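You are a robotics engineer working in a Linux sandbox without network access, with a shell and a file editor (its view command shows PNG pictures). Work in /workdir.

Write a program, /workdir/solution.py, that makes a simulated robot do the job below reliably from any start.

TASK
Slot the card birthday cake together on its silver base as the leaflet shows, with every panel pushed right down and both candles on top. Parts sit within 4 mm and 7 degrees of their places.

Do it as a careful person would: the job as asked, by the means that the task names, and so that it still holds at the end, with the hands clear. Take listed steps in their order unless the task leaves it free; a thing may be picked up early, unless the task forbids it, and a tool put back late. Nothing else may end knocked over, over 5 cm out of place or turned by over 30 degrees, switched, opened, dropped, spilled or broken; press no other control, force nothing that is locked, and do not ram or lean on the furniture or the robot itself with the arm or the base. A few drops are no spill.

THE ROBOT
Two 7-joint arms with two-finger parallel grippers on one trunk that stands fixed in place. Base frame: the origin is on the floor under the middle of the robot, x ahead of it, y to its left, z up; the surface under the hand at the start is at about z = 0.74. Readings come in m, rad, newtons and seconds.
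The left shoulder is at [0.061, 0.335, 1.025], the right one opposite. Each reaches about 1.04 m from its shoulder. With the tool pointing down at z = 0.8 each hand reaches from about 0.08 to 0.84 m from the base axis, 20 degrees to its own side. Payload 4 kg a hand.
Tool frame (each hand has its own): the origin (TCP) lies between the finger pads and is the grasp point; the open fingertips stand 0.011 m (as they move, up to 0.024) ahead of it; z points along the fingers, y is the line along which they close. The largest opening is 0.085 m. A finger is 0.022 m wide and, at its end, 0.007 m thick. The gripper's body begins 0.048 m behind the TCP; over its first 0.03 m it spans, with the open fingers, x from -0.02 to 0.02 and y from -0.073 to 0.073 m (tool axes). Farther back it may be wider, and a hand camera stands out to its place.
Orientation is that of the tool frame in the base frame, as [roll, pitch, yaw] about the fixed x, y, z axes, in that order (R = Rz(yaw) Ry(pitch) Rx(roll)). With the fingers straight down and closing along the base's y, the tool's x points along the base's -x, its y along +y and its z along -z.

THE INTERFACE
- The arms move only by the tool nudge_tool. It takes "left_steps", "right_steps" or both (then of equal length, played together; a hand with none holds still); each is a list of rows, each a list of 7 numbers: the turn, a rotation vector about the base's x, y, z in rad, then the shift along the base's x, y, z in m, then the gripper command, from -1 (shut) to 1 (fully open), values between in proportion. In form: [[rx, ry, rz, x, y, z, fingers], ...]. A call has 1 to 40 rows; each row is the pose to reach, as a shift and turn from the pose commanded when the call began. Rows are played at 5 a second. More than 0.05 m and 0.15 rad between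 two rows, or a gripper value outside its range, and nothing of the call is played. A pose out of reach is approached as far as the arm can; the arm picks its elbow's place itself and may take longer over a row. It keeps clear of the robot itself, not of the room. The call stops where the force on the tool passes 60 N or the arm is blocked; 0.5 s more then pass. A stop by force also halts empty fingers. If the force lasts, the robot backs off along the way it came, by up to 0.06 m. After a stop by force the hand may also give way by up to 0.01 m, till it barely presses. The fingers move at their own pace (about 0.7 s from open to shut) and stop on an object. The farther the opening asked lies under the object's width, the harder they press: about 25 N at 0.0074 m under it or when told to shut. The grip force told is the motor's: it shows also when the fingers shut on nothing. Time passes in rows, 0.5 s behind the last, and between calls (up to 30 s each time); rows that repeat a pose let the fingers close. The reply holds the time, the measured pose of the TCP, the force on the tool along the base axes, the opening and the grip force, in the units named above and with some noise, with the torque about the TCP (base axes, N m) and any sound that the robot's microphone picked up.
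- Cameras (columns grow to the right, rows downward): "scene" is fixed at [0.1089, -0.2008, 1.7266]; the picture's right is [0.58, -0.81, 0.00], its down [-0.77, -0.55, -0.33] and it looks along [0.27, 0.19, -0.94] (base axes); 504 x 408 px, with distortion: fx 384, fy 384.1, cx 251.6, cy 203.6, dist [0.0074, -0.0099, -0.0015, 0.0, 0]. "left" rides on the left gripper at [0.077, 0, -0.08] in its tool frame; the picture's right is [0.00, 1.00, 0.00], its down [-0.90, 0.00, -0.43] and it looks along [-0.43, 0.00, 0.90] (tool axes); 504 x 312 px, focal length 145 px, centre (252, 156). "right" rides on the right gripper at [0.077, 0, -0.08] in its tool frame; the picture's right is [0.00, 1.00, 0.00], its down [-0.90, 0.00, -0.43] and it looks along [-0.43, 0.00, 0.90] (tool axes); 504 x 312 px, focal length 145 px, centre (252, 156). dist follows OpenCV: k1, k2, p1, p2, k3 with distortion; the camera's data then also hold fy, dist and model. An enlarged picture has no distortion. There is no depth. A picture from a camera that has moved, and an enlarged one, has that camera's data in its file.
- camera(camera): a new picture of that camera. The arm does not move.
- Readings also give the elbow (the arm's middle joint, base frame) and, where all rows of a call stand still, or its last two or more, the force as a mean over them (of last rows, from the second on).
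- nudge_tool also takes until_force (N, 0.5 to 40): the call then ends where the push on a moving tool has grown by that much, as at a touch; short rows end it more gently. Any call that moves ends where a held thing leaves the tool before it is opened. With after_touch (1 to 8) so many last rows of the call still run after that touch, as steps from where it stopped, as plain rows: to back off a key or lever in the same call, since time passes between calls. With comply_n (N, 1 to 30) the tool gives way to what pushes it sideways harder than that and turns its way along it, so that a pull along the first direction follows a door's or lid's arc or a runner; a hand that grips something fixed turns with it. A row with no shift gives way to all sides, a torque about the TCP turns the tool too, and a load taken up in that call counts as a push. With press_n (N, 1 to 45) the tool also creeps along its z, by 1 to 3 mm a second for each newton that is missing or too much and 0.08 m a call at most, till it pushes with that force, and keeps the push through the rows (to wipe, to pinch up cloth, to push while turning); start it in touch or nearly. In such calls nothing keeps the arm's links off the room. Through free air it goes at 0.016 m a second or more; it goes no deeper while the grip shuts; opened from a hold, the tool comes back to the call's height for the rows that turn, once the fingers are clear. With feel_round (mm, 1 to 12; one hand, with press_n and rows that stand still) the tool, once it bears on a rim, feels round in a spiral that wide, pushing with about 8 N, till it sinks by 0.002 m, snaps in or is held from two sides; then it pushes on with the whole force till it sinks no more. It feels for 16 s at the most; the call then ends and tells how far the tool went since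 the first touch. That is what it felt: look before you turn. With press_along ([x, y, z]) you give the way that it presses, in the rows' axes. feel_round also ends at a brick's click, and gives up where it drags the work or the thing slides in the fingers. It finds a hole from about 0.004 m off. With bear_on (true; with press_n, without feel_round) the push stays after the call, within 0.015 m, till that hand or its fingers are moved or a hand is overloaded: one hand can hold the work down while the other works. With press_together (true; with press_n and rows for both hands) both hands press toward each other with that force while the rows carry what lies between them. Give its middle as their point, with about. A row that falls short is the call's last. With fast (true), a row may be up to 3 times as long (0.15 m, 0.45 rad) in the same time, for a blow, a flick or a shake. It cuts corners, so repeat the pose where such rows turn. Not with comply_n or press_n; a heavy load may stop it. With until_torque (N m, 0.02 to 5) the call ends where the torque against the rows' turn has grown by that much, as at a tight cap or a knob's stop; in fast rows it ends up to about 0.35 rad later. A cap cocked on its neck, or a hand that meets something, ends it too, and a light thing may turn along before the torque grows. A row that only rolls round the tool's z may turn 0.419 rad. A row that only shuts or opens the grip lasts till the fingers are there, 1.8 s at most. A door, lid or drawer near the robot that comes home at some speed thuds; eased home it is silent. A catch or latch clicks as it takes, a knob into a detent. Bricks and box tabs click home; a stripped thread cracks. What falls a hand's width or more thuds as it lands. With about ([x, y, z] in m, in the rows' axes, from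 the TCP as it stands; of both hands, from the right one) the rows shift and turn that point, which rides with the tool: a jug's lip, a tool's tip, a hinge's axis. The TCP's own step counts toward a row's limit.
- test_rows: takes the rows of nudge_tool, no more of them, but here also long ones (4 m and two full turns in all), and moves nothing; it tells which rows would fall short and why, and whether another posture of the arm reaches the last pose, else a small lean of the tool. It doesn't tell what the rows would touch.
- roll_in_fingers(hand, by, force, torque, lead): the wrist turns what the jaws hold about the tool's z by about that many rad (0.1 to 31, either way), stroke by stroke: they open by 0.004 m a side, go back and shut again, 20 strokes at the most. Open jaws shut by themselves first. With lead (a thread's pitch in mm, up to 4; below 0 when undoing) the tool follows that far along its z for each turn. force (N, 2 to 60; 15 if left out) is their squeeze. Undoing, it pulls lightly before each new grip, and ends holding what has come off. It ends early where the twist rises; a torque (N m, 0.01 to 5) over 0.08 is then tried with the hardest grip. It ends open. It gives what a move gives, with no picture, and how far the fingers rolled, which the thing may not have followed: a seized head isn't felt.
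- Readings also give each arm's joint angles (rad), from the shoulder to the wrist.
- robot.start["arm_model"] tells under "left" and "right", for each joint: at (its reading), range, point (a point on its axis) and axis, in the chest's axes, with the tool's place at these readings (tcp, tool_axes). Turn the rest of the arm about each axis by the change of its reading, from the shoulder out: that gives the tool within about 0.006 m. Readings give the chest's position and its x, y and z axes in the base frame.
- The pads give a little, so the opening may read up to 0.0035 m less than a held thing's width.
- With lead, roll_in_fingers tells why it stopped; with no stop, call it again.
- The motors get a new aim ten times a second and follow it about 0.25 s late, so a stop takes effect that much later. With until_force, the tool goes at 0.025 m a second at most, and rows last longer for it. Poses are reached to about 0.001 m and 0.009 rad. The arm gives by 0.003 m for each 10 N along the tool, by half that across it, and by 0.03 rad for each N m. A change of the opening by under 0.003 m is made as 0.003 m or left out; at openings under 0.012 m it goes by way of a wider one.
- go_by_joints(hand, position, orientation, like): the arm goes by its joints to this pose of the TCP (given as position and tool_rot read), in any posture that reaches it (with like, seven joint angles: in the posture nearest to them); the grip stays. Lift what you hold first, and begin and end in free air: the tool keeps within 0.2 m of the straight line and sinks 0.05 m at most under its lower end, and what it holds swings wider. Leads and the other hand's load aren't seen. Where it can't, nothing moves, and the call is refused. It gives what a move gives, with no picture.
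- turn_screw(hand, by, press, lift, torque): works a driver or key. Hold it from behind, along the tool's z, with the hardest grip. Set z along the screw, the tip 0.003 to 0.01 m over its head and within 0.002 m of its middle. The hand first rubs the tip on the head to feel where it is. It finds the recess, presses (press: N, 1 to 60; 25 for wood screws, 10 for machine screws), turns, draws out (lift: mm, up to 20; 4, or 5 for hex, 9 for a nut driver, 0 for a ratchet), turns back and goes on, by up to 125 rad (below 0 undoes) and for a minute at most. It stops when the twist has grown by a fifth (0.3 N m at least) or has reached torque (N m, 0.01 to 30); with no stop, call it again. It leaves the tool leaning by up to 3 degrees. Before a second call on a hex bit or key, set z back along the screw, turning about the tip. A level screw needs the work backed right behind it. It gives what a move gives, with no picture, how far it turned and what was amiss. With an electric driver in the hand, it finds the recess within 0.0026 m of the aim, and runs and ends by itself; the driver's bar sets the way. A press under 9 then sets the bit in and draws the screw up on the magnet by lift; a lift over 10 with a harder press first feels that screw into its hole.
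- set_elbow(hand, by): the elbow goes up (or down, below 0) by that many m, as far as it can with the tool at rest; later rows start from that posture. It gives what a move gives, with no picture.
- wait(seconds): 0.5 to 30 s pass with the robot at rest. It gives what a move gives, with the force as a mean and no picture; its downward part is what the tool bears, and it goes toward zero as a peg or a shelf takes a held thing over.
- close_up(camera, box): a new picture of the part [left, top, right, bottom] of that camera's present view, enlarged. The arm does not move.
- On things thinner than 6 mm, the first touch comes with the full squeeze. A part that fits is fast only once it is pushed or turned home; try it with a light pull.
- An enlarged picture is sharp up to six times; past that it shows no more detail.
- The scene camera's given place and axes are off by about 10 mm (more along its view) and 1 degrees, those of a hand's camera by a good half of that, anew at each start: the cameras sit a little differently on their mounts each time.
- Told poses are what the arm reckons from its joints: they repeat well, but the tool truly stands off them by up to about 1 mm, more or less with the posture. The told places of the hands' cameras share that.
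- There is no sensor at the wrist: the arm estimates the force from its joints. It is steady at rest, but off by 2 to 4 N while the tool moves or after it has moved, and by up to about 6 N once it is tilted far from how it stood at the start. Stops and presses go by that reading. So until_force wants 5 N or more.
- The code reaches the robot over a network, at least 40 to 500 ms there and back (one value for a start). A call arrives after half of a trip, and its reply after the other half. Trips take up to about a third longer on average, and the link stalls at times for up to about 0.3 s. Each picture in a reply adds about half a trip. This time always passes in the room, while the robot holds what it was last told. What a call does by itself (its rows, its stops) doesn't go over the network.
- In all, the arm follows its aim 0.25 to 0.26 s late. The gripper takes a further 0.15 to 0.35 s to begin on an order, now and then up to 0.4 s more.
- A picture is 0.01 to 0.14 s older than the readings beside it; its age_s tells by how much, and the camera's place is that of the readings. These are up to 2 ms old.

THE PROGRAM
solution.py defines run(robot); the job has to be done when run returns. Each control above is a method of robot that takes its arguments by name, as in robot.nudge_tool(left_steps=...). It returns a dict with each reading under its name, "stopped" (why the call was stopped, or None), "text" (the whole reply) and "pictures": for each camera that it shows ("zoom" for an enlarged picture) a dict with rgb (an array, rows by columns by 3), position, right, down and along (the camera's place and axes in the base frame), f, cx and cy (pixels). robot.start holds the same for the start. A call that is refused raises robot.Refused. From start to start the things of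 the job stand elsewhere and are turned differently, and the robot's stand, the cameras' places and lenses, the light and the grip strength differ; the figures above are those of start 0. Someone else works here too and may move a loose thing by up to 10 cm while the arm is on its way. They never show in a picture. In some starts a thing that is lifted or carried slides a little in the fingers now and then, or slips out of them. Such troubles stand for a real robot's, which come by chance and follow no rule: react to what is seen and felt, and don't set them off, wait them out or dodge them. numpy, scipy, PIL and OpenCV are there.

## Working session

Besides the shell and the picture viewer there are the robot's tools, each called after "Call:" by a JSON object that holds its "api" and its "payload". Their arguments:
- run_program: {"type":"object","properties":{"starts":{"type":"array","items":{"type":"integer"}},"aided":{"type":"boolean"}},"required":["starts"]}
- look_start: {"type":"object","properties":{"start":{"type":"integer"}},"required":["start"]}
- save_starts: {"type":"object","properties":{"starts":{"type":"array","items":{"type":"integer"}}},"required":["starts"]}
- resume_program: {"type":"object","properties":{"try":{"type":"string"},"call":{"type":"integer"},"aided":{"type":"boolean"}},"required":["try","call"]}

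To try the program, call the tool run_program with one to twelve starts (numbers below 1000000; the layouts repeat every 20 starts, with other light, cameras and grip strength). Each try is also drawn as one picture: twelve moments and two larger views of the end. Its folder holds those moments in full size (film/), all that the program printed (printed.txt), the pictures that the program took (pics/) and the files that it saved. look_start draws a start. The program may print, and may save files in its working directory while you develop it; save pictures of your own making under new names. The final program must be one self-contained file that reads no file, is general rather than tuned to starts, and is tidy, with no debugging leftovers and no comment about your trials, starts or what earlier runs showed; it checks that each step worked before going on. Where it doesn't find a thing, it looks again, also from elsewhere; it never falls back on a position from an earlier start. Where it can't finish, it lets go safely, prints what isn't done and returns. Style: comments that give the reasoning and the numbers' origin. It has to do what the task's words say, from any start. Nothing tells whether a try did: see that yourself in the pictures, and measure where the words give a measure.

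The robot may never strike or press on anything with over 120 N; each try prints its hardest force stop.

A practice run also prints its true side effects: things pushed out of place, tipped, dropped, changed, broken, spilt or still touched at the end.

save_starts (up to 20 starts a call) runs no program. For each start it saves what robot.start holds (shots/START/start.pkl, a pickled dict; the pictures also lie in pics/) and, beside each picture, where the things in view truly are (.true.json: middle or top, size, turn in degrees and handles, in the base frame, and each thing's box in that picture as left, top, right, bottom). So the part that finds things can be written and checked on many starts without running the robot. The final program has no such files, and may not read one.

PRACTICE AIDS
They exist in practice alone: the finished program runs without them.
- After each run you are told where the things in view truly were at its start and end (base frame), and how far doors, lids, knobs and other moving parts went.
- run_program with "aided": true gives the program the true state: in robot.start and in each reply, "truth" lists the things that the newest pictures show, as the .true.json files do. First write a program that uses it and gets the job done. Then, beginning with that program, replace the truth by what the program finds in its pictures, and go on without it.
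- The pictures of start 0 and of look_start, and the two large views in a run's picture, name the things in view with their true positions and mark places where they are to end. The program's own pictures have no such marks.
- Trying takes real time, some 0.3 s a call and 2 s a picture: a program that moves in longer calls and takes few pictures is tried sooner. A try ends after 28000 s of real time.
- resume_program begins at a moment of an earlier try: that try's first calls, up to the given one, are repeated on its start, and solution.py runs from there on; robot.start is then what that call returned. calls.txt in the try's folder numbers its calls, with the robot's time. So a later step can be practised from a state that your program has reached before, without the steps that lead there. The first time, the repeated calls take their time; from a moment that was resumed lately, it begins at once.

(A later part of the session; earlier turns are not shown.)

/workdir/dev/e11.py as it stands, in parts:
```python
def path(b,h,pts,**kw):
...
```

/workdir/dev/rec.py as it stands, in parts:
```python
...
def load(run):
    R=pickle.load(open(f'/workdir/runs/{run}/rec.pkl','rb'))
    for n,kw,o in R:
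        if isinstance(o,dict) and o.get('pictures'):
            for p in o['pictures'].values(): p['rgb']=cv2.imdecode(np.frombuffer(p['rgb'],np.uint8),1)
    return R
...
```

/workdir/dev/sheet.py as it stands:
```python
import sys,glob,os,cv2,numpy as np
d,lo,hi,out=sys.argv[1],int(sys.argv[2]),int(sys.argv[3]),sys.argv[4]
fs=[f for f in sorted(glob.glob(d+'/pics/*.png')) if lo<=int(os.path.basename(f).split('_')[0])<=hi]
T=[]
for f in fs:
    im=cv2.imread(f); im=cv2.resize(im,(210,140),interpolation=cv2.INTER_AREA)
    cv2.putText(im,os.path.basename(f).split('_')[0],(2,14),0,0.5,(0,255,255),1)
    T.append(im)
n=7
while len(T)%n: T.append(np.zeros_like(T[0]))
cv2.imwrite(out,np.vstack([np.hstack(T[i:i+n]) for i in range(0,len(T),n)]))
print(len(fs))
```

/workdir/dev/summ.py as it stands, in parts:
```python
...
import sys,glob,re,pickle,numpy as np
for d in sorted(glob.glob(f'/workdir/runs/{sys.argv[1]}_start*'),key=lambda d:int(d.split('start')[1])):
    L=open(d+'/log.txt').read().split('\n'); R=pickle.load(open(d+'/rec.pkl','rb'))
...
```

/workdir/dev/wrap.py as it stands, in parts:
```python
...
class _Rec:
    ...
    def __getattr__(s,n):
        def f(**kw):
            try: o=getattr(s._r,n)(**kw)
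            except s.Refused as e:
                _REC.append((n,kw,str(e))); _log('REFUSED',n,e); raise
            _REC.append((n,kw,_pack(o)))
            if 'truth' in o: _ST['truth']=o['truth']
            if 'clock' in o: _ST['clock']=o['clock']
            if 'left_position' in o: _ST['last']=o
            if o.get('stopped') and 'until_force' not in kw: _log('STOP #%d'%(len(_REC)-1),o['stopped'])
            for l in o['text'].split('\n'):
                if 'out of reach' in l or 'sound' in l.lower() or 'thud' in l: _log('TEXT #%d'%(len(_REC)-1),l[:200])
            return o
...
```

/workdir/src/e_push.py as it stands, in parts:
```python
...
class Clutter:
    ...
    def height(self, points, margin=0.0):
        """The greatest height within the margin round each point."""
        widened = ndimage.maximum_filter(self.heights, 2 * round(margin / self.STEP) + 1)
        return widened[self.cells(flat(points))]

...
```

```bash
cd /workdir && cat > dev/slips.py <<'E'
"""Rescue episodes of runs without a log: pictures taken from the rescue height. python dev/slips.py 072"""
import sys,glob,json,os,cv2,numpy as np
rows=[]
for d in sorted(glob.glob(f'/workdir/runs/{sys.argv[1]}_start*')):
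    P=[]
    for f in sorted(glob.glob(d+'/pics/*_zoom.json')):
        j=json.load(open(f)); P.append((int(os.path.basename(f).split('_')[0]),np.array(j['position']),np.array(j['along']),f))
    hits=[k for k,(n,p,a,f) in enumerate(P) if abs(p[2]-1.072)<0.012 and abs(a[2]+0.9)<0.03 and abs(a[1])<0.05]
    eps=[]
    for k in hits:
        if eps and P[k][0]-P[eps[-1][-1]][0]<26: eps[-1].append(k)
        else: eps.append([k])
    print(d.split('/')[-1],[(P[e[0]][0],P[e[-1]][0],len(e)) for e in eps])
    for e in eps:
        pick=[e[i] for i in np.unique(np.linspace(0,len(e)-1,6).round().astype(int))]
        T=[]
        for k in pick:
            im=cv2.resize(cv2.imread(P[k][3].replace('.json','.png')),(210,150),interpolation=cv2.INTER_AREA)
            cv2.putText(im,'%s/%d'%(d[-3:],P[k][0]),(2,14),0,0.5,(0,255,255),1); T.append(im)
        while len(T)<6: T.append(np.zeros_like(T[0]))
        rows.append(np.hstack(T))
if rows: cv2.imwrite('/workdir/view/slips.png',np.vstack(rows))
E
cat > dev/ends.py <<'E'
"""The last close-ups of each run: python dev/ends.py 072"""
import sys,glob,cv2,numpy as np
T=[]
for d in sorted(glob.glob(f'/workdir/runs/{sys.argv[1]}_start*')):
    im=cv2.imread(sorted(glob.glob(d+'/film/*.png'))[-1]); h,w=im.shape[:2]
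    im=cv2.resize(im,(378,int(378*h/w)),interpolation=cv2.INTER_AREA)
    cv2.putText(im,d[-3:],(2,16),0,0.6,(0,255,255),2); T.append(im)
while len(T)%4: T.append(np.zeros_like(T[0]))
cv2.imwrite('/workdir/view/ends.png',np.vstack([np.hstack(T[i:i+4]) for i in range(0,len(T),4)]))
E
python dev/slips.py 072; python dev/ends.py 072
```

```text
072_start410 [(220, 296, 9), (443, 527, 14)]
072_start411 []
072_start412 [(90, 134, 20)]
072_start413 []
072_start414 [(296, 327, 15)]
072_start415 []
072_start416 [(87, 138, 5)]
072_start417 [(87, 182, 12)]
072_start418 [(116, 181, 6), (255, 303, 8), (454, 493, 20)]
072_start419 [(61, 146, 9)]
```

View /workdir/view/ends.png

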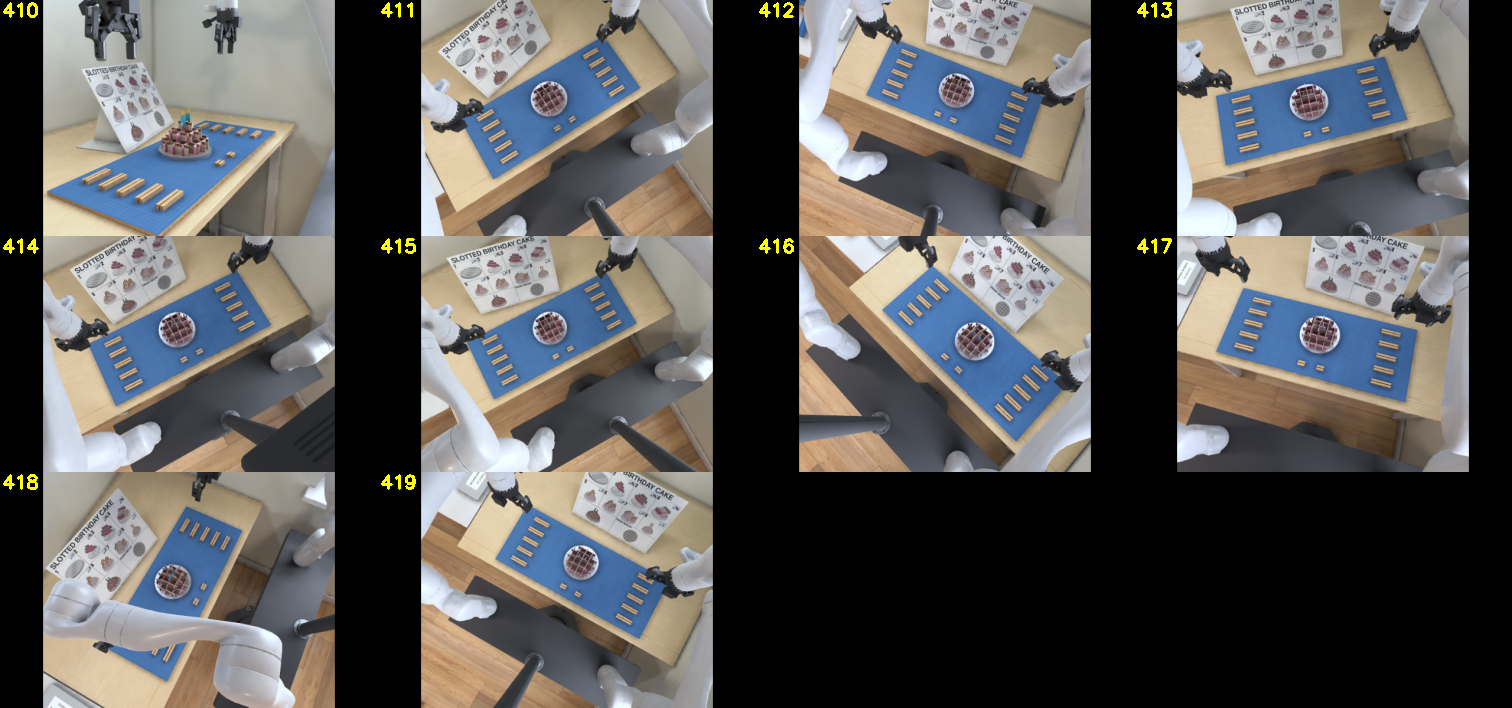

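View /workdir/view/slips.png

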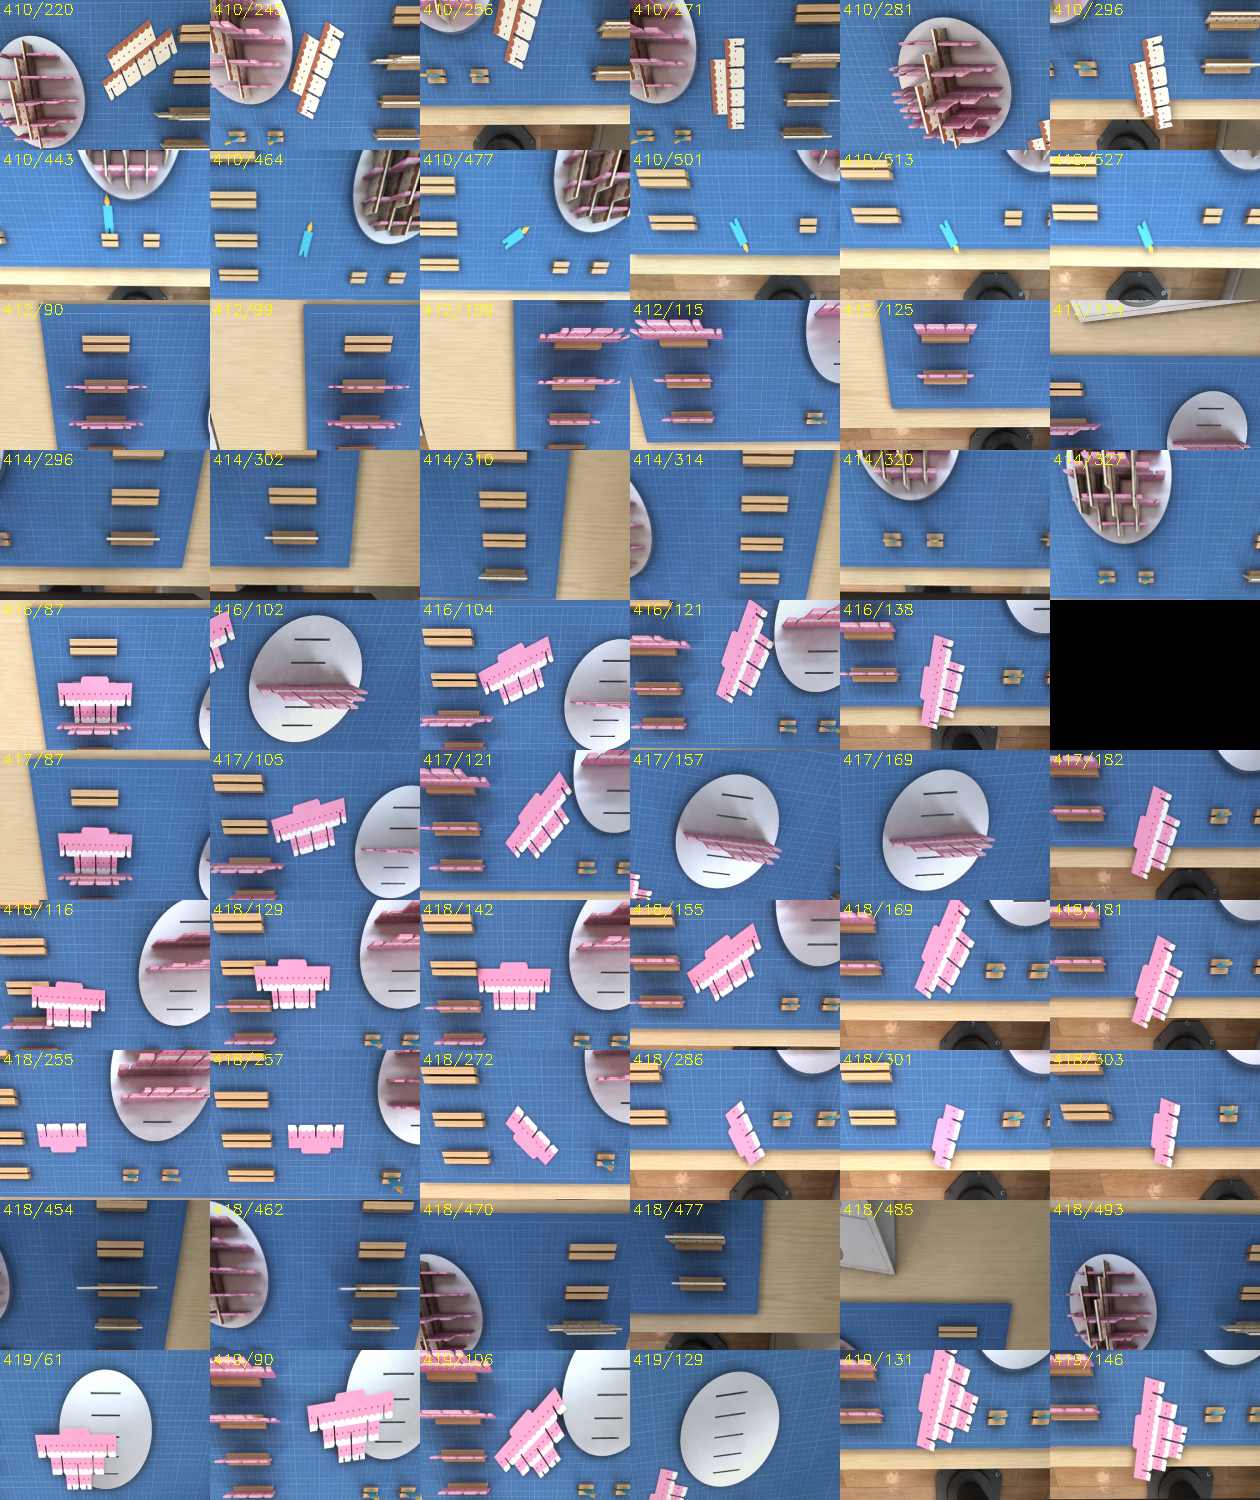

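Call:
{"api": "run_program", "payload": {"starts": [420,421,422,423,424,425,426,427,428,429]}}

```text
start 420: the program ran to its end; ended at 914 s after 439 calls; force stops 0; side effects: none; picture: runs/073_start420/film.png
truly, at the start (base frame, m): low pink card panel middle [0.378, 0.255, 0.771], turned -90.0 degrees; medium pink card panel middle [0.547, 0.255, 0.785], turned -90.0 degrees; tall pink card panel middle [0.603, 0.255, 0.798], turned -90.0 degrees; medium pink card panel middle [0.491, 0.255, 0.785], turned -90.0 degrees; low pink card panel middle [0.434, 0.255, 0.771], turned -90.0 degrees; low cream card panel middle [0.434, -0.325, 0.767], turned -90.0 degrees; medium cream card panel middle [0.49, -0.325, 0.781], turned -90.0 degrees; tall cream card panel middle [0.602, -0.325, 0.794], turned -90.0 degrees; medium cream card panel middle [0.546, -0.325, 0.781], turned -90.0 degrees; low cream card panel middle [0.378, -0.325, 0.767], turned -90.0 degrees; card candle middle [0.375, 0.005, 0.777], turned -90.0 degrees; card candle middle [0.375, -0.075, 0.777], turned -90.0 degrees; slotted silver base middle [0.515, -0.035, 0.756], turned -90.0 degrees; blue project board middle [0.49, -0.035, 0.751], turned -90.0 degrees; birthday cake leaflet middle [0.793, -0.01, 0.873], turned -95.0 degrees
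truly, at the end (base frame, m): low pink card panel middle [0.458, -0.035, 0.774], turned -90.0 degrees; medium pink card panel middle [0.546, -0.035, 0.788], turned -90.0 degrees; tall pink card panel middle [0.516, -0.034, 0.801], turned -90.0 degrees; medium pink card panel middle [0.486, -0.034, 0.788], turned -90.0 degrees; low pink card panel middle [0.574, -0.035, 0.774], turned -90.0 degrees; low cream card panel middle [0.516, 0.023, 0.779], turned 0.0 degrees; medium cream card panel middle [0.516, -0.065, 0.793], turned 0.0 degrees; tall cream card panel middle [0.516, -0.035, 0.806], turned 0.0 degrees; medium cream card panel middle [0.516, -0.005, 0.793], turned 0.0 degrees; low cream card panel middle [0.516, -0.093, 0.779], turned 0.0 degrees; card candle middle [0.516, -0.049, 0.862], turned 180.0 degrees; card candle middle [0.516, -0.019, 0.862], turned 180.0 degrees; slotted silver base middle [0.516, -0.035, 0.756], turned -90.0 degrees; blue project board middle [0.49, -0.035, 0.751], turned -90.0 degrees; birthday cake leaflet middle [0.793, -0.01, 0.873], turned -95.0 degrees
The cake is built.

start 421: the program ran to its end; ended at 801 s after 450 calls; force stops 0; side effects: none; picture: runs/073_start421/film.png
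truly, at the start (base frame, m): low pink card panel middle [0.328, 0.305, 0.771], turned -90.0 degrees; medium pink card panel middle [0.497, 0.305, 0.785], turned -90.0 degrees; tall pink card panel middle [0.553, 0.305, 0.798], turned -90.0 degrees; medium pink card panel middle [0.441, 0.305, 0.785], turned -90.0 degrees; low pink card panel middle [0.384, 0.305, 0.771], turned -90.0 degrees; low cream card panel middle [0.384, -0.275, 0.767], turned -90.0 degrees; medium cream card panel middle [0.44, -0.275, 0.781], turned -90.0 degrees; tall cream card panel middle [0.552, -0.275, 0.794], turned -90.0 degrees; medium cream card panel middle [0.496, -0.275, 0.781], turned -90.0 degrees; low cream card panel middle [0.328, -0.275, 0.767], turned -90.0 degrees; card candle middle [0.325, 0.055, 0.777], turned -90.0 degrees; card candle middle [0.325, -0.025, 0.777], turned -90.0 degrees; slotted silver base middle [0.465, 0.015, 0.756], turned -90.0 degrees; blue project board middle [0.44, 0.015, 0.751], turned -90.0 degrees; birthday cake leaflet middle [0.761, 0.06, 0.873], turned -88.0 degrees
truly, at the end (base frame, m): low pink card panel middle [0.407, 0.016, 0.774], turned -90.0 degrees; medium pink card panel middle [0.495, 0.016, 0.788], turned -90.0 degrees; tall pink card panel middle [0.465, 0.016, 0.801], turned -90.0 degrees; medium pink card panel middle [0.435, 0.016, 0.788], turned -90.0 degrees; low pink card panel middle [0.523, 0.016, 0.774], turned -90.0 degrees; low cream card panel middle [0.465, 0.074, 0.779], turned 0.0 degrees; medium cream card panel middle [0.465, -0.014, 0.793], turned 0.0 degrees; tall cream card panel middle [0.465, 0.016, 0.806], turned 0.0 degrees; medium cream card panel middle [0.465, 0.046, 0.793], turned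 0.0 degrees; low cream card panel middle [0.464, -0.042, 0.779], turned 0.0 degrees; card candle middle [0.464, 0.031, 0.862], turned 179.0 degrees; card candle middle [0.464, 0.001, 0.862], turned 180.0 degrees; slotted silver base middle [0.465, 0.016, 0.756], turned -90.0 degrees; blue project board middle [0.44, 0.015, 0.751], turned -90.0 degrees; birthday cake leaflet middle [0.761, 0.06, 0.873], turned -88.0 degrees
The cake is built.

start 422: the program ran to its end; ended at 527 s after 318 calls; force stops 0; side effects: none; picture: runs/073_start422/film.png
truly, at the start (base frame, m): low pink card panel middle [0.328, 0.305, 0.771], turned -90.0 degrees; medium pink card panel middle [0.497, 0.305, 0.785], turned -90.0 degrees; tall pink card panel middle [0.553, 0.305, 0.798], turned -90.0 degrees; medium pink card panel middle [0.441, 0.305, 0.785], turned -90.0 degrees; low pink card panel middle [0.384, 0.305, 0.771], turned -90.0 degrees; low cream card panel middle [0.384, -0.275, 0.767], turned -90.0 degrees; medium cream card panel middle [0.44, -0.275, 0.781], turned -90.0 degrees; tall cream card panel middle [0.552, -0.275, 0.794], turned -90.0 degrees; medium cream card panel middle [0.496, -0.275, 0.781], turned -90.0 degrees; low cream card panel middle [0.328, -0.275, 0.767], turned -90.0 degrees; card candle middle [0.325, 0.055, 0.777], turned -90.0 degrees; card candle middle [0.325, -0.025, 0.777], turned -90.0 degrees; slotted silver base middle [0.465, 0.015, 0.756], turned -90.0 degrees; blue project board middle [0.44, 0.015, 0.751], turned -90.0 degrees; birthday cake leaflet middle [0.751, -0.097, 0.873], turned -83.0 degrees
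truly, at the end (base frame, m): low pink card panel middle [0.405, 0.017, 0.774], turned -91.0 degrees; medium pink card panel middle [0.493, 0.016, 0.788], turned -91.0 degrees; tall pink card panel middle [0.463, 0.016, 0.801], turned -91.0 degrees; medium pink card panel middle [0.433, 0.017, 0.788], turned -91.0 degrees; low pink card panel middle [0.521, 0.016, 0.774], turned -91.0 degrees; low cream card panel middle [0.464, 0.074, 0.779], turned -1.0 degrees; medium cream card panel middle [0.463, -0.014, 0.793], turned -1.0 degrees; tall cream card panel middle [0.463, 0.016, 0.806], turned -1.0 degrees; medium cream card panel middle [0.464, 0.046, 0.793], turned -1.0 degrees; low cream card panel middle [0.463, -0.042, 0.779], turned -1.0 degrees; card candle middle [0.463, 0.001, 0.862], turned 179.0 degrees; card candle middle [0.463, 0.031, 0.862], turned 179.0 degrees; birthday cake leaflet middle [0.751, -0.097, 0.873], turned -83.0 degrees; slotted silver base middle [0.463, 0.016, 0.756], turned -91.0 degrees; blue project board middle [0.44, 0.015, 0.751], turned -90.0 degrees
The cake is built.

start 423: the program ran to its end; ended at 586 s after 323 calls; force stops 0; side effects: none; picture: runs/073_start423/film.png
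truly, at the start (base frame, m): low pink card panel middle [0.328, 0.305, 0.771], turned -90.0 degrees; medium pink card panel middle [0.497, 0.305, 0.785], turned -90.0 degrees; tall pink card panel middle [0.553, 0.305, 0.798], turned -90.0 degrees; medium pink card panel middle [0.441, 0.305, 0.785], turned -90.0 degrees; low pink card panel middle [0.384, 0.305, 0.771], turned -90.0 degrees; low cream card panel middle [0.384, -0.275, 0.767], turned -90.0 degrees; medium cream card panel middle [0.44, -0.275, 0.781], turned -90.0 degrees; tall cream card panel middle [0.552, -0.275, 0.794], turned -90.0 degrees; medium cream card panel middle [0.496, -0.275, 0.781], turned -90.0 degrees; low cream card panel middle [0.328, -0.275, 0.767], turned -90.0 degrees; card candle middle [0.325, 0.055, 0.777], turned -90.0 degrees; card candle middle [0.325, -0.025, 0.777], turned -90.0 degrees; birthday cake leaflet middle [0.747, -0.069, 0.873], turned -98.0 degrees; slotted silver base middle [0.465, 0.015, 0.756], turned -90.0 degrees; blue project board middle [0.44, 0.015, 0.751], turned -90.0 degrees
truly, at the end (base frame, m): low pink card panel middle [0.409, 0.015, 0.774], turned -90.0 degrees; medium pink card panel middle [0.497, 0.015, 0.789], turned -90.0 degrees; tall pink card panel middle [0.466, 0.015, 0.801], turned -90.0 degrees; medium pink card panel middle [0.437, 0.015, 0.788], turned -90.0 degrees; low pink card panel middle [0.525, 0.015, 0.774], turned -90.0 degrees; low cream card panel middle [0.466, 0.073, 0.779], turned 0.0 degrees; medium cream card panel middle [0.467, -0.015, 0.793], turned 0.0 degrees; tall cream card panel middle [0.467, 0.015, 0.806], turned 0.0 degrees; medium cream card panel middle [0.467, 0.045, 0.793], turned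 0.0 degrees; low cream card panel middle [0.467, -0.043, 0.779], turned 0.0 degrees; card candle middle [0.467, 0.03, 0.862], turned -180.0 degrees; card candle middle [0.466, 0.0, 0.862], turned -180.0 degrees; birthday cake leaflet middle [0.747, -0.069, 0.873], turned -98.0 degrees; slotted silver base middle [0.466, 0.015, 0.756], turned -90.0 degrees; blue project board middle [0.44, 0.015, 0.751], turned -90.0 degrees
The cake is built.

start 424: the program ran to its end; ended at 543 s after 319 calls; force stops 0; side effects: none; picture: runs/073_start424/film.png
truly, at the start (base frame, m): low pink card panel middle [0.278, 0.355, 0.771], turned -90.0 degrees; medium pink card panel middle [0.447, 0.355, 0.785], turned -90.0 degrees; tall pink card panel middle [0.503, 0.355, 0.798], turned -90.0 degrees; medium pink card panel middle [0.391, 0.355, 0.785], turned -90.0 degrees; low pink card panel middle [0.334, 0.355, 0.771], turned -90.0 degrees; low cream card panel middle [0.334, -0.225, 0.767], turned -90.0 degrees; medium cream card panel middle [0.39, -0.225, 0.781], turned -90.0 degrees; tall cream card panel middle [0.502, -0.225, 0.794], turned -90.0 degrees; medium cream card panel middle [0.446, -0.225, 0.781], turned -90.0 degrees; low cream card panel middle [0.278, -0.225, 0.767], turned -90.0 degrees; card candle middle [0.275, 0.105, 0.777], turned -90.0 degrees; card candle middle [0.275, 0.025, 0.777], turned -90.0 degrees; slotted silver base middle [0.415, 0.065, 0.756], turned -90.0 degrees; blue project board middle [0.39, 0.065, 0.751], turned -90.0 degrees; birthday cake leaflet middle [0.684, 0.133, 0.873], turned -90.0 degrees
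truly, at the end (base frame, m): low pink card panel middle [0.358, 0.065, 0.774], turned -90.0 degrees; medium pink card panel middle [0.446, 0.065, 0.788], turned -90.0 degrees; tall pink card panel middle [0.416, 0.065, 0.802], turned -90.0 degrees; medium pink card panel middle [0.386, 0.065, 0.788], turned -90.0 degrees; low pink card panel middle [0.474, 0.065, 0.774], turned -90.0 degrees; low cream card panel middle [0.415, 0.123, 0.779], turned 0.0 degrees; medium cream card panel middle [0.416, 0.035, 0.793], turned 0.0 degrees; tall cream card panel middle [0.416, 0.065, 0.806], turned 0.0 degrees; medium cream card panel middle [0.415, 0.095, 0.793], turned 0.0 degrees; low cream card panel middle [0.416, 0.007, 0.779], turned 0.0 degrees; card candle middle [0.417, 0.05, 0.862], turned -180.0 degrees; card candle middle [0.417, 0.081, 0.862], turned -180.0 degrees; birthday cake leaflet middle [0.684, 0.133, 0.873], turned -90.0 degrees; slotted silver base middle [0.415, 0.065, 0.756], turned -90.0 degrees; blue project board middle [0.39, 0.065, 0.751], turned -90.0 degrees
The cake is built.

start 425: the program ran to its end; ended at 555 s after 315 calls; force stops 0; side effects: none; picture: runs/073_start425/film.png
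truly, at the start (base frame, m): low pink card panel middle [0.278, 0.255, 0.771], turned -90.0 degrees; medium pink card panel middle [0.447, 0.255, 0.785], turned -90.0 degrees; tall pink card panel middle [0.503, 0.255, 0.798], turned -90.0 degrees; medium pink card panel middle [0.391, 0.255, 0.785], turned -90.0 degrees; low pink card panel middle [0.334, 0.255, 0.771], turned -90.0 degrees; low cream card panel middle [0.334, -0.325, 0.767], turned -90.0 degrees; medium cream card panel middle [0.39, -0.325, 0.781], turned -90.0 degrees; tall cream card panel middle [0.502, -0.325, 0.794], turned -90.0 degrees; medium cream card panel middle [0.446, -0.325, 0.781], turned -90.0 degrees; low cream card panel middle [0.278, -0.325, 0.767], turned -90.0 degrees; card candle middle [0.275, 0.005, 0.777], turned -90.0 degrees; card candle middle [0.275, -0.075, 0.777], turned -90.0 degrees; birthday cake leaflet middle [0.688, 0.094, 0.873], turned -94.0 degrees; slotted silver base middle [0.415, -0.035, 0.756], turned -90.0 degrees; blue project board middle [0.39, -0.035, 0.751], turned -90.0 degrees
truly, at the end (base frame, m): low pink card panel middle [0.356, -0.033, 0.774], turned -90.0 degrees; medium pink card panel middle [0.444, -0.034, 0.788], turned -90.0 degrees; tall pink card panel middle [0.414, -0.034, 0.802], turned -90.0 degrees; medium pink card panel middle [0.384, -0.033, 0.788], turned -90.0 degrees; low pink card panel middle [0.472, -0.034, 0.774], turned -90.0 degrees; low cream card panel middle [0.415, 0.025, 0.779], turned 0.0 degrees; medium cream card panel middle [0.414, -0.063, 0.793], turned 0.0 degrees; tall cream card panel middle [0.414, -0.033, 0.806], turned 0.0 degrees; medium cream card panel middle [0.414, -0.003, 0.793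], turned -1.0 degrees; low cream card panel middle [0.414, -0.092, 0.779], turned 0.0 degrees; card candle middle [0.413, -0.049, 0.862], turned 180.0 degrees; card candle middle [0.413, -0.019, 0.862], turned 180.0 degrees; birthday cake leaflet middle [0.688, 0.094, 0.873], turned -94.0 degrees; slotted silver base middle [0.414, -0.034, 0.756], turned -91.0 degrees; blue project board middle [0.39, -0.035, 0.751], turned -90.0 degrees
The cake is built.

start 426: the program ran to its end; ended at 975 s after 513 calls; force stops 0; side effects: none; picture: runs/073_start426/film.png
truly, at the start (base frame, m): low pink card panel middle [0.328, 0.255, 0.771], turned -90.0 degrees; medium pink card panel middle [0.497, 0.255, 0.785], turned -90.0 degrees; tall pink card panel middle [0.553, 0.255, 0.798], turned -90.0 degrees; medium pink card panel middle [0.441, 0.255, 0.785], turned -90.0 degrees; low pink card panel middle [0.384, 0.255, 0.771], turned -90.0 degrees; low cream card panel middle [0.384, -0.325, 0.767], turned -90.0 degrees; medium cream card panel middle [0.44, -0.325, 0.781], turned -90.0 degrees; tall cream card panel middle [0.552, -0.325, 0.794], turned -90.0 degrees; medium cream card panel middle [0.496, -0.325, 0.781], turned -90.0 degrees; low cream card panel middle [0.328, -0.325, 0.767], turned -90.0 degrees; card candle middle [0.325, 0.005, 0.777], turned -90.0 degrees; card candle middle [0.325, -0.075, 0.777], turned -90.0 degrees; slotted silver base middle [0.465, -0.035, 0.756], turned -90.0 degrees; birthday cake leaflet middle [0.732, -0.032, 0.873], turned -87.0 degrees; blue project board middle [0.44, -0.035, 0.751], turned -90.0 degrees
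truly, at the end (base frame, m): low pink card panel middle [0.409, -0.034, 0.774], turned -90.0 degrees; medium pink card panel middle [0.497, -0.034, 0.788], turned -90.0 degrees; tall pink card panel middle [0.467, -0.034, 0.802], turned -90.0 degrees; medium pink card panel middle [0.437, -0.034, 0.788], turned -90.0 degrees; low pink card panel middle [0.525, -0.034, 0.774], turned -90.0 degrees; low cream card panel middle [0.466, 0.024, 0.779], turned 0.0 degrees; medium cream card panel middle [0.467, -0.064, 0.793], turned 0.0 degrees; tall cream card panel middle [0.467, -0.034, 0.806], turned 0.0 degrees; medium cream card panel middle [0.466, -0.004, 0.793], turned 0.0 degrees; low cream card panel middle [0.467, -0.092, 0.779], turned 0.0 degrees; card candle middle [0.468, -0.049, 0.862], turned 180.0 degrees; card candle middle [0.468, -0.019, 0.862], turned -179.0 degrees; slotted silver base middle [0.466, -0.034, 0.756], turned -90.0 degrees; blue project board middle [0.44, -0.035, 0.751], turned -90.0 degrees
The cake is built.

start 427: the program ran to its end; ended at 634 s after 315 calls; force stops 0; side effects: none; picture: runs/073_start427/film.png
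truly, at the start (base frame, m): low pink card panel middle [0.428, 0.305, 0.771], turned -90.0 degrees; medium pink card panel middle [0.597, 0.305, 0.785], turned -90.0 degrees; tall pink card panel middle [0.653, 0.305, 0.798], turned -90.0 degrees; medium pink card panel middle [0.541, 0.305, 0.785], turned -90.0 degrees; low pink card panel middle [0.484, 0.305, 0.771], turned -90.0 degrees; low cream card panel middle [0.484, -0.275, 0.767], turned -90.0 degrees; medium cream card panel middle [0.54, -0.275, 0.781], turned -90.0 degrees; tall cream card panel middle [0.652, -0.275, 0.794], turned -90.0 degrees; medium cream card panel middle [0.596, -0.275, 0.781], turned -90.0 degrees; low cream card panel middle [0.428, -0.275, 0.767], turned -90.0 degrees; card candle middle [0.425, 0.055, 0.777], turned -90.0 degrees; card candle middle [0.425, -0.025, 0.777], turned -90.0 degrees; slotted silver base middle [0.565, 0.015, 0.756], turned -90.0 degrees; blue project board middle [0.54, 0.015, 0.751], turned -90.0 degrees; birthday cake leaflet middle [0.851, -0.047, 0.873], turned -95.0 degrees
truly, at the end (base frame, m): low pink card panel middle [0.508, 0.017, 0.774], turned -90.0 degrees; medium pink card panel middle [0.596, 0.017, 0.788], turned -90.0 degrees; tall pink card panel middle [0.566, 0.017, 0.801], turned -90.0 degrees; medium pink card panel middle [0.536, 0.017, 0.788], turned -90.0 degrees; low pink card panel middle [0.624, 0.016, 0.774], turned -90.0 degrees; low cream card panel middle [0.566, 0.075, 0.779], turned 0.0 degrees; medium cream card panel middle [0.566, -0.013, 0.793], turned 0.0 degrees; tall cream card panel middle [0.565, 0.017, 0.806], turned 0.0 degrees; medium cream card panel middle [0.566, 0.047, 0.793], turned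 0.0 degrees; low cream card panel middle [0.565, -0.041, 0.779], turned 0.0 degrees; card candle middle [0.566, 0.002, 0.862], turned 180.0 degrees; card candle middle [0.566, 0.032, 0.862], turned 180.0 degrees; slotted silver base middle [0.566, 0.016, 0.756], turned -90.0 degrees; blue project board middle [0.54, 0.015, 0.751], turned -90.0 degrees; birthday cake leaflet middle [0.851, -0.047, 0.873], turned -95.0 degrees
The cake is built.

start 428: the program ran to its end; ended at 514 s after 314 calls; force stops 0; side effects: none; picture: runs/073_start428/film.png
truly, at the start (base frame, m): low pink card panel middle [0.428, 0.305, 0.771], turned -90.0 degrees; medium pink card panel middle [0.597, 0.305, 0.785], turned -90.0 degrees; tall pink card panel middle [0.653, 0.305, 0.798], turned -90.0 degrees; medium pink card panel middle [0.541, 0.305, 0.785], turned -90.0 degrees; low pink card panel middle [0.484, 0.305, 0.771], turned -90.0 degrees; low cream card panel middle [0.484, -0.275, 0.767], turned -90.0 degrees; medium cream card panel middle [0.54, -0.275, 0.781], turned -90.0 degrees; tall cream card panel middle [0.652, -0.275, 0.794], turned -90.0 degrees; medium cream card panel middle [0.596, -0.275, 0.781], turned -90.0 degrees; low cream card panel middle [0.428, -0.275, 0.767], turned -90.0 degrees; card candle middle [0.425, 0.055, 0.777], turned -90.0 degrees; card candle middle [0.425, -0.025, 0.777], turned -90.0 degrees; slotted silver base middle [0.565, 0.015, 0.756], turned -90.0 degrees; blue project board middle [0.54, 0.015, 0.751], turned -90.0 degrees; birthday cake leaflet middle [0.817, 0.012, 0.873], turned -90.0 degrees
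truly, at the end (base frame, m): low pink card panel middle [0.506, 0.015, 0.774], turned -90.0 degrees; medium pink card panel middle [0.594, 0.015, 0.788], turned -90.0 degrees; tall pink card panel middle [0.564, 0.015, 0.801], turned -90.0 degrees; medium pink card panel middle [0.534, 0.015, 0.788], turned -90.0 degrees; low pink card panel middle [0.622, 0.014, 0.774], turned -90.0 degrees; low cream card panel middle [0.564, 0.073, 0.779], turned 0.0 degrees; medium cream card panel middle [0.564, -0.015, 0.793], turned 0.0 degrees; tall cream card panel middle [0.564, 0.015, 0.806], turned 0.0 degrees; medium cream card panel middle [0.564, 0.045, 0.793], turned 0.0 degrees; low cream card panel middle [0.564, -0.043, 0.779], turned 0.0 degrees; card candle middle [0.564, 0.0, 0.862], turned -180.0 degrees; card candle middle [0.565, 0.03, 0.862], turned 180.0 degrees; slotted silver base middle [0.564, 0.014, 0.756], turned -90.0 degrees; blue project board middle [0.54, 0.015, 0.751], turned -90.0 degrees; birthday cake leaflet middle [0.817, 0.012, 0.873], turned -90.0 degrees
The cake is built.

start 429: the program ran to its end; ended at 1116 s after 509 calls; force stops 0; side effects: none; picture: runs/073_start429/film.png
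truly, at the start (base frame, m): low pink card panel middle [0.328, 0.305, 0.771], turned -90.0 degrees; medium pink card panel middle [0.497, 0.305, 0.785], turned -90.0 degrees; tall pink card panel middle [0.553, 0.305, 0.798], turned -90.0 degrees; medium pink card panel middle [0.441, 0.305, 0.785], turned -90.0 degrees; low pink card panel middle [0.384, 0.305, 0.771], turned -90.0 degrees; low cream card panel middle [0.384, -0.275, 0.767], turned -90.0 degrees; medium cream card panel middle [0.44, -0.275, 0.781], turned -90.0 degrees; tall cream card panel middle [0.552, -0.275, 0.794], turned -90.0 degrees; medium cream card panel middle [0.496, -0.275, 0.781], turned -90.0 degrees; low cream card panel middle [0.328, -0.275, 0.767], turned -90.0 degrees; card candle middle [0.325, 0.055, 0.777], turned -90.0 degrees; card candle middle [0.325, -0.025, 0.777], turned -90.0 degrees; slotted silver base middle [0.465, 0.015, 0.756], turned -90.0 degrees; blue project board middle [0.44, 0.015, 0.751], turned -90.0 degrees; birthday cake leaflet middle [0.744, 0.026, 0.873], turned -84.0 degrees
truly, at the end (base frame, m): low pink card panel middle [0.405, 0.017, 0.774], turned -90.0 degrees; medium pink card panel middle [0.493, 0.016, 0.788], turned -90.0 degrees; tall pink card panel middle [0.462, 0.016, 0.801], turned -90.0 degrees; medium pink card panel middle [0.433, 0.017, 0.788], turned -90.0 degrees; low pink card panel middle [0.521, 0.016, 0.774], turned -90.0 degrees; low cream card panel middle [0.463, 0.074, 0.779], turned 0.0 degrees; medium cream card panel middle [0.462, -0.014, 0.793], turned 0.0 degrees; tall cream card panel middle [0.462, 0.016, 0.806], turned 0.0 degrees; medium cream card panel middle [0.463, 0.046, 0.793], turned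 0.0 degrees; low cream card panel middle [0.463, -0.042, 0.779], turned 0.0 degrees; card candle middle [0.462, 0.031, 0.862], turned 0.0 degrees; card candle middle [0.462, 0.001, 0.862], turned 180.0 degrees; slotted silver base middle [0.463, 0.016, 0.756], turned -90.0 degrees; blue project board middle [0.44, 0.015, 0.751], turned -90.0 degrees
The cake is built.
```

```bash
cd /workdir; md5sum solution.py; python dev/slips.py 073; python dev/ends.py 073
```

```text
ec7ebd57b44c1e82114f0e642443eb8f  solution.py
073_start420 [(245, 358, 10)]
073_start421 [(114, 182, 6), (255, 287, 16)]
073_start422 []
073_start423 []
073_start424 []
073_start425 []
073_start426 [(61, 108, 21), (173, 286, 11)]
073_start427 []
073_start428 []
073_start429 [(115, 188, 7), (446, 538, 38)]
```

View /workdir/view/ends.png

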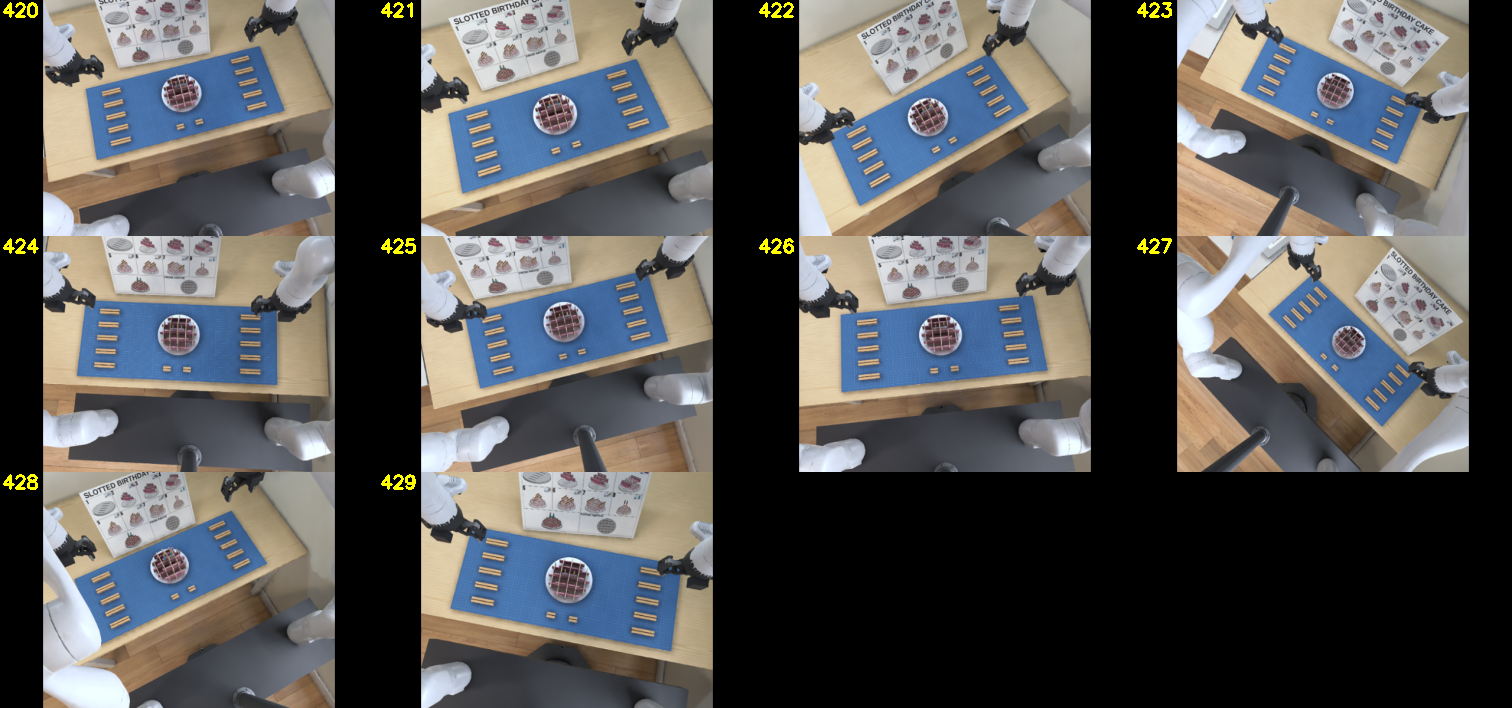

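View /workdir/view/slips.png

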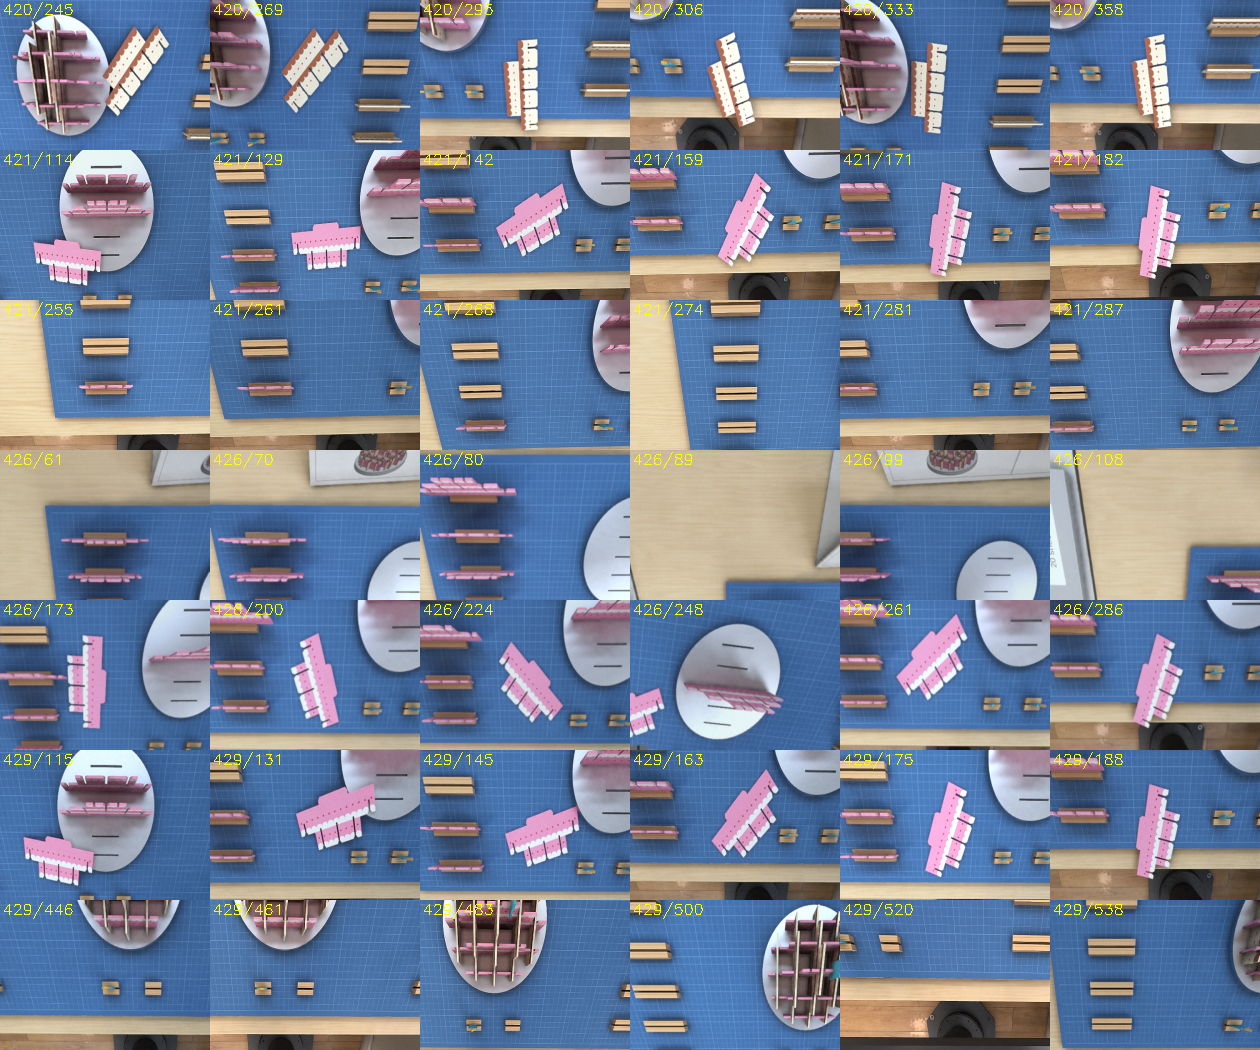

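```bash
cd /workdir && python - <<'E'
import glob
for d in sorted(glob.glob('runs/07[23]_start*')):
    n=d[-3:]
    if n not in ('412','414','418','421','426','429'): continue
    L=[l.split() for l in open(d+'/calls.txt')]
    kinds=[l[3] for l in L]; t=[float(l[1]) for l in L]
    s=''.join({'go_by_joints':'g','close_up':'c','nudge_tool':'n','camera':'k'}.get(k,'?') for k in kinds)
    import re
    for m in re.finditer(r'(?:gc){8,}',s):
        i=m.start(); lo=max(i-9,1)
        print(n,'call',i+1,' '.join('%s%.1f'%(s[k],t[k]-t[k-1]) for k in range(lo,i+1)))
E
python dev/sheet.py runs/073_start420 300 345 view/s420.png
md5sum solution.py runs/073_start429/solution.py; grep -n -E 'print\(|open\(|pickle|import ' solution.py
```

```text
412 call 70 c0.1 n3.3 c0.2 n4.4 n2.0 n1.3 n1.4 g4.2 n1.2 g4.7
414 call 255 c0.2 n3.6 c0.3 n4.9 n2.1 n1.5 n1.6 g4.6 n1.3 g6.1
418 call 402 c0.2 n3.7 c0.1 n4.3 n2.1 n1.4 n1.5 g4.6 n1.2 g4.3
421 call 215 c0.1 n3.3 c0.1 n4.7 n2.0 n1.4 n1.3 g4.3 n1.2 g5.7
426 call 46 n2.5 c0.2 n3.6 n4.5 n2.1 n1.3 n1.3 g4.6 n1.1 g4.7
7
ec7ebd57b44c1e82114f0e642443eb8f  solution.py
ec7ebd57b44c1e82114f0e642443eb8f  runs/073_start429/solution.py
14:import itertools
15:from contextlib import suppress
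16:from dataclasses import dataclass
17:from functools import partial
19:import cv2
20:import numpy as np
21:from scipy import ndimage
22:from scipy.optimize import least_squares
23:from scipy.spatial import cKDTree
24:from scipy.spatial.transform import Rotation
594:def match_print(view, part, poses):
728:        scores = match_print(view, part, poses) - nearest(dots)[0] / 2 - sunk - afloat - on_head
1977:        print("The cake is built.")
1979:        print(f"The cake is not finished: {trouble}.")
1981:            print("Not put in: " + ", ".join(part.name for part in job.todo))
```

View /workdir/view/s420.png

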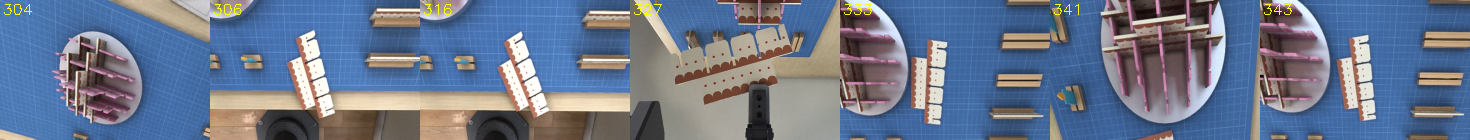

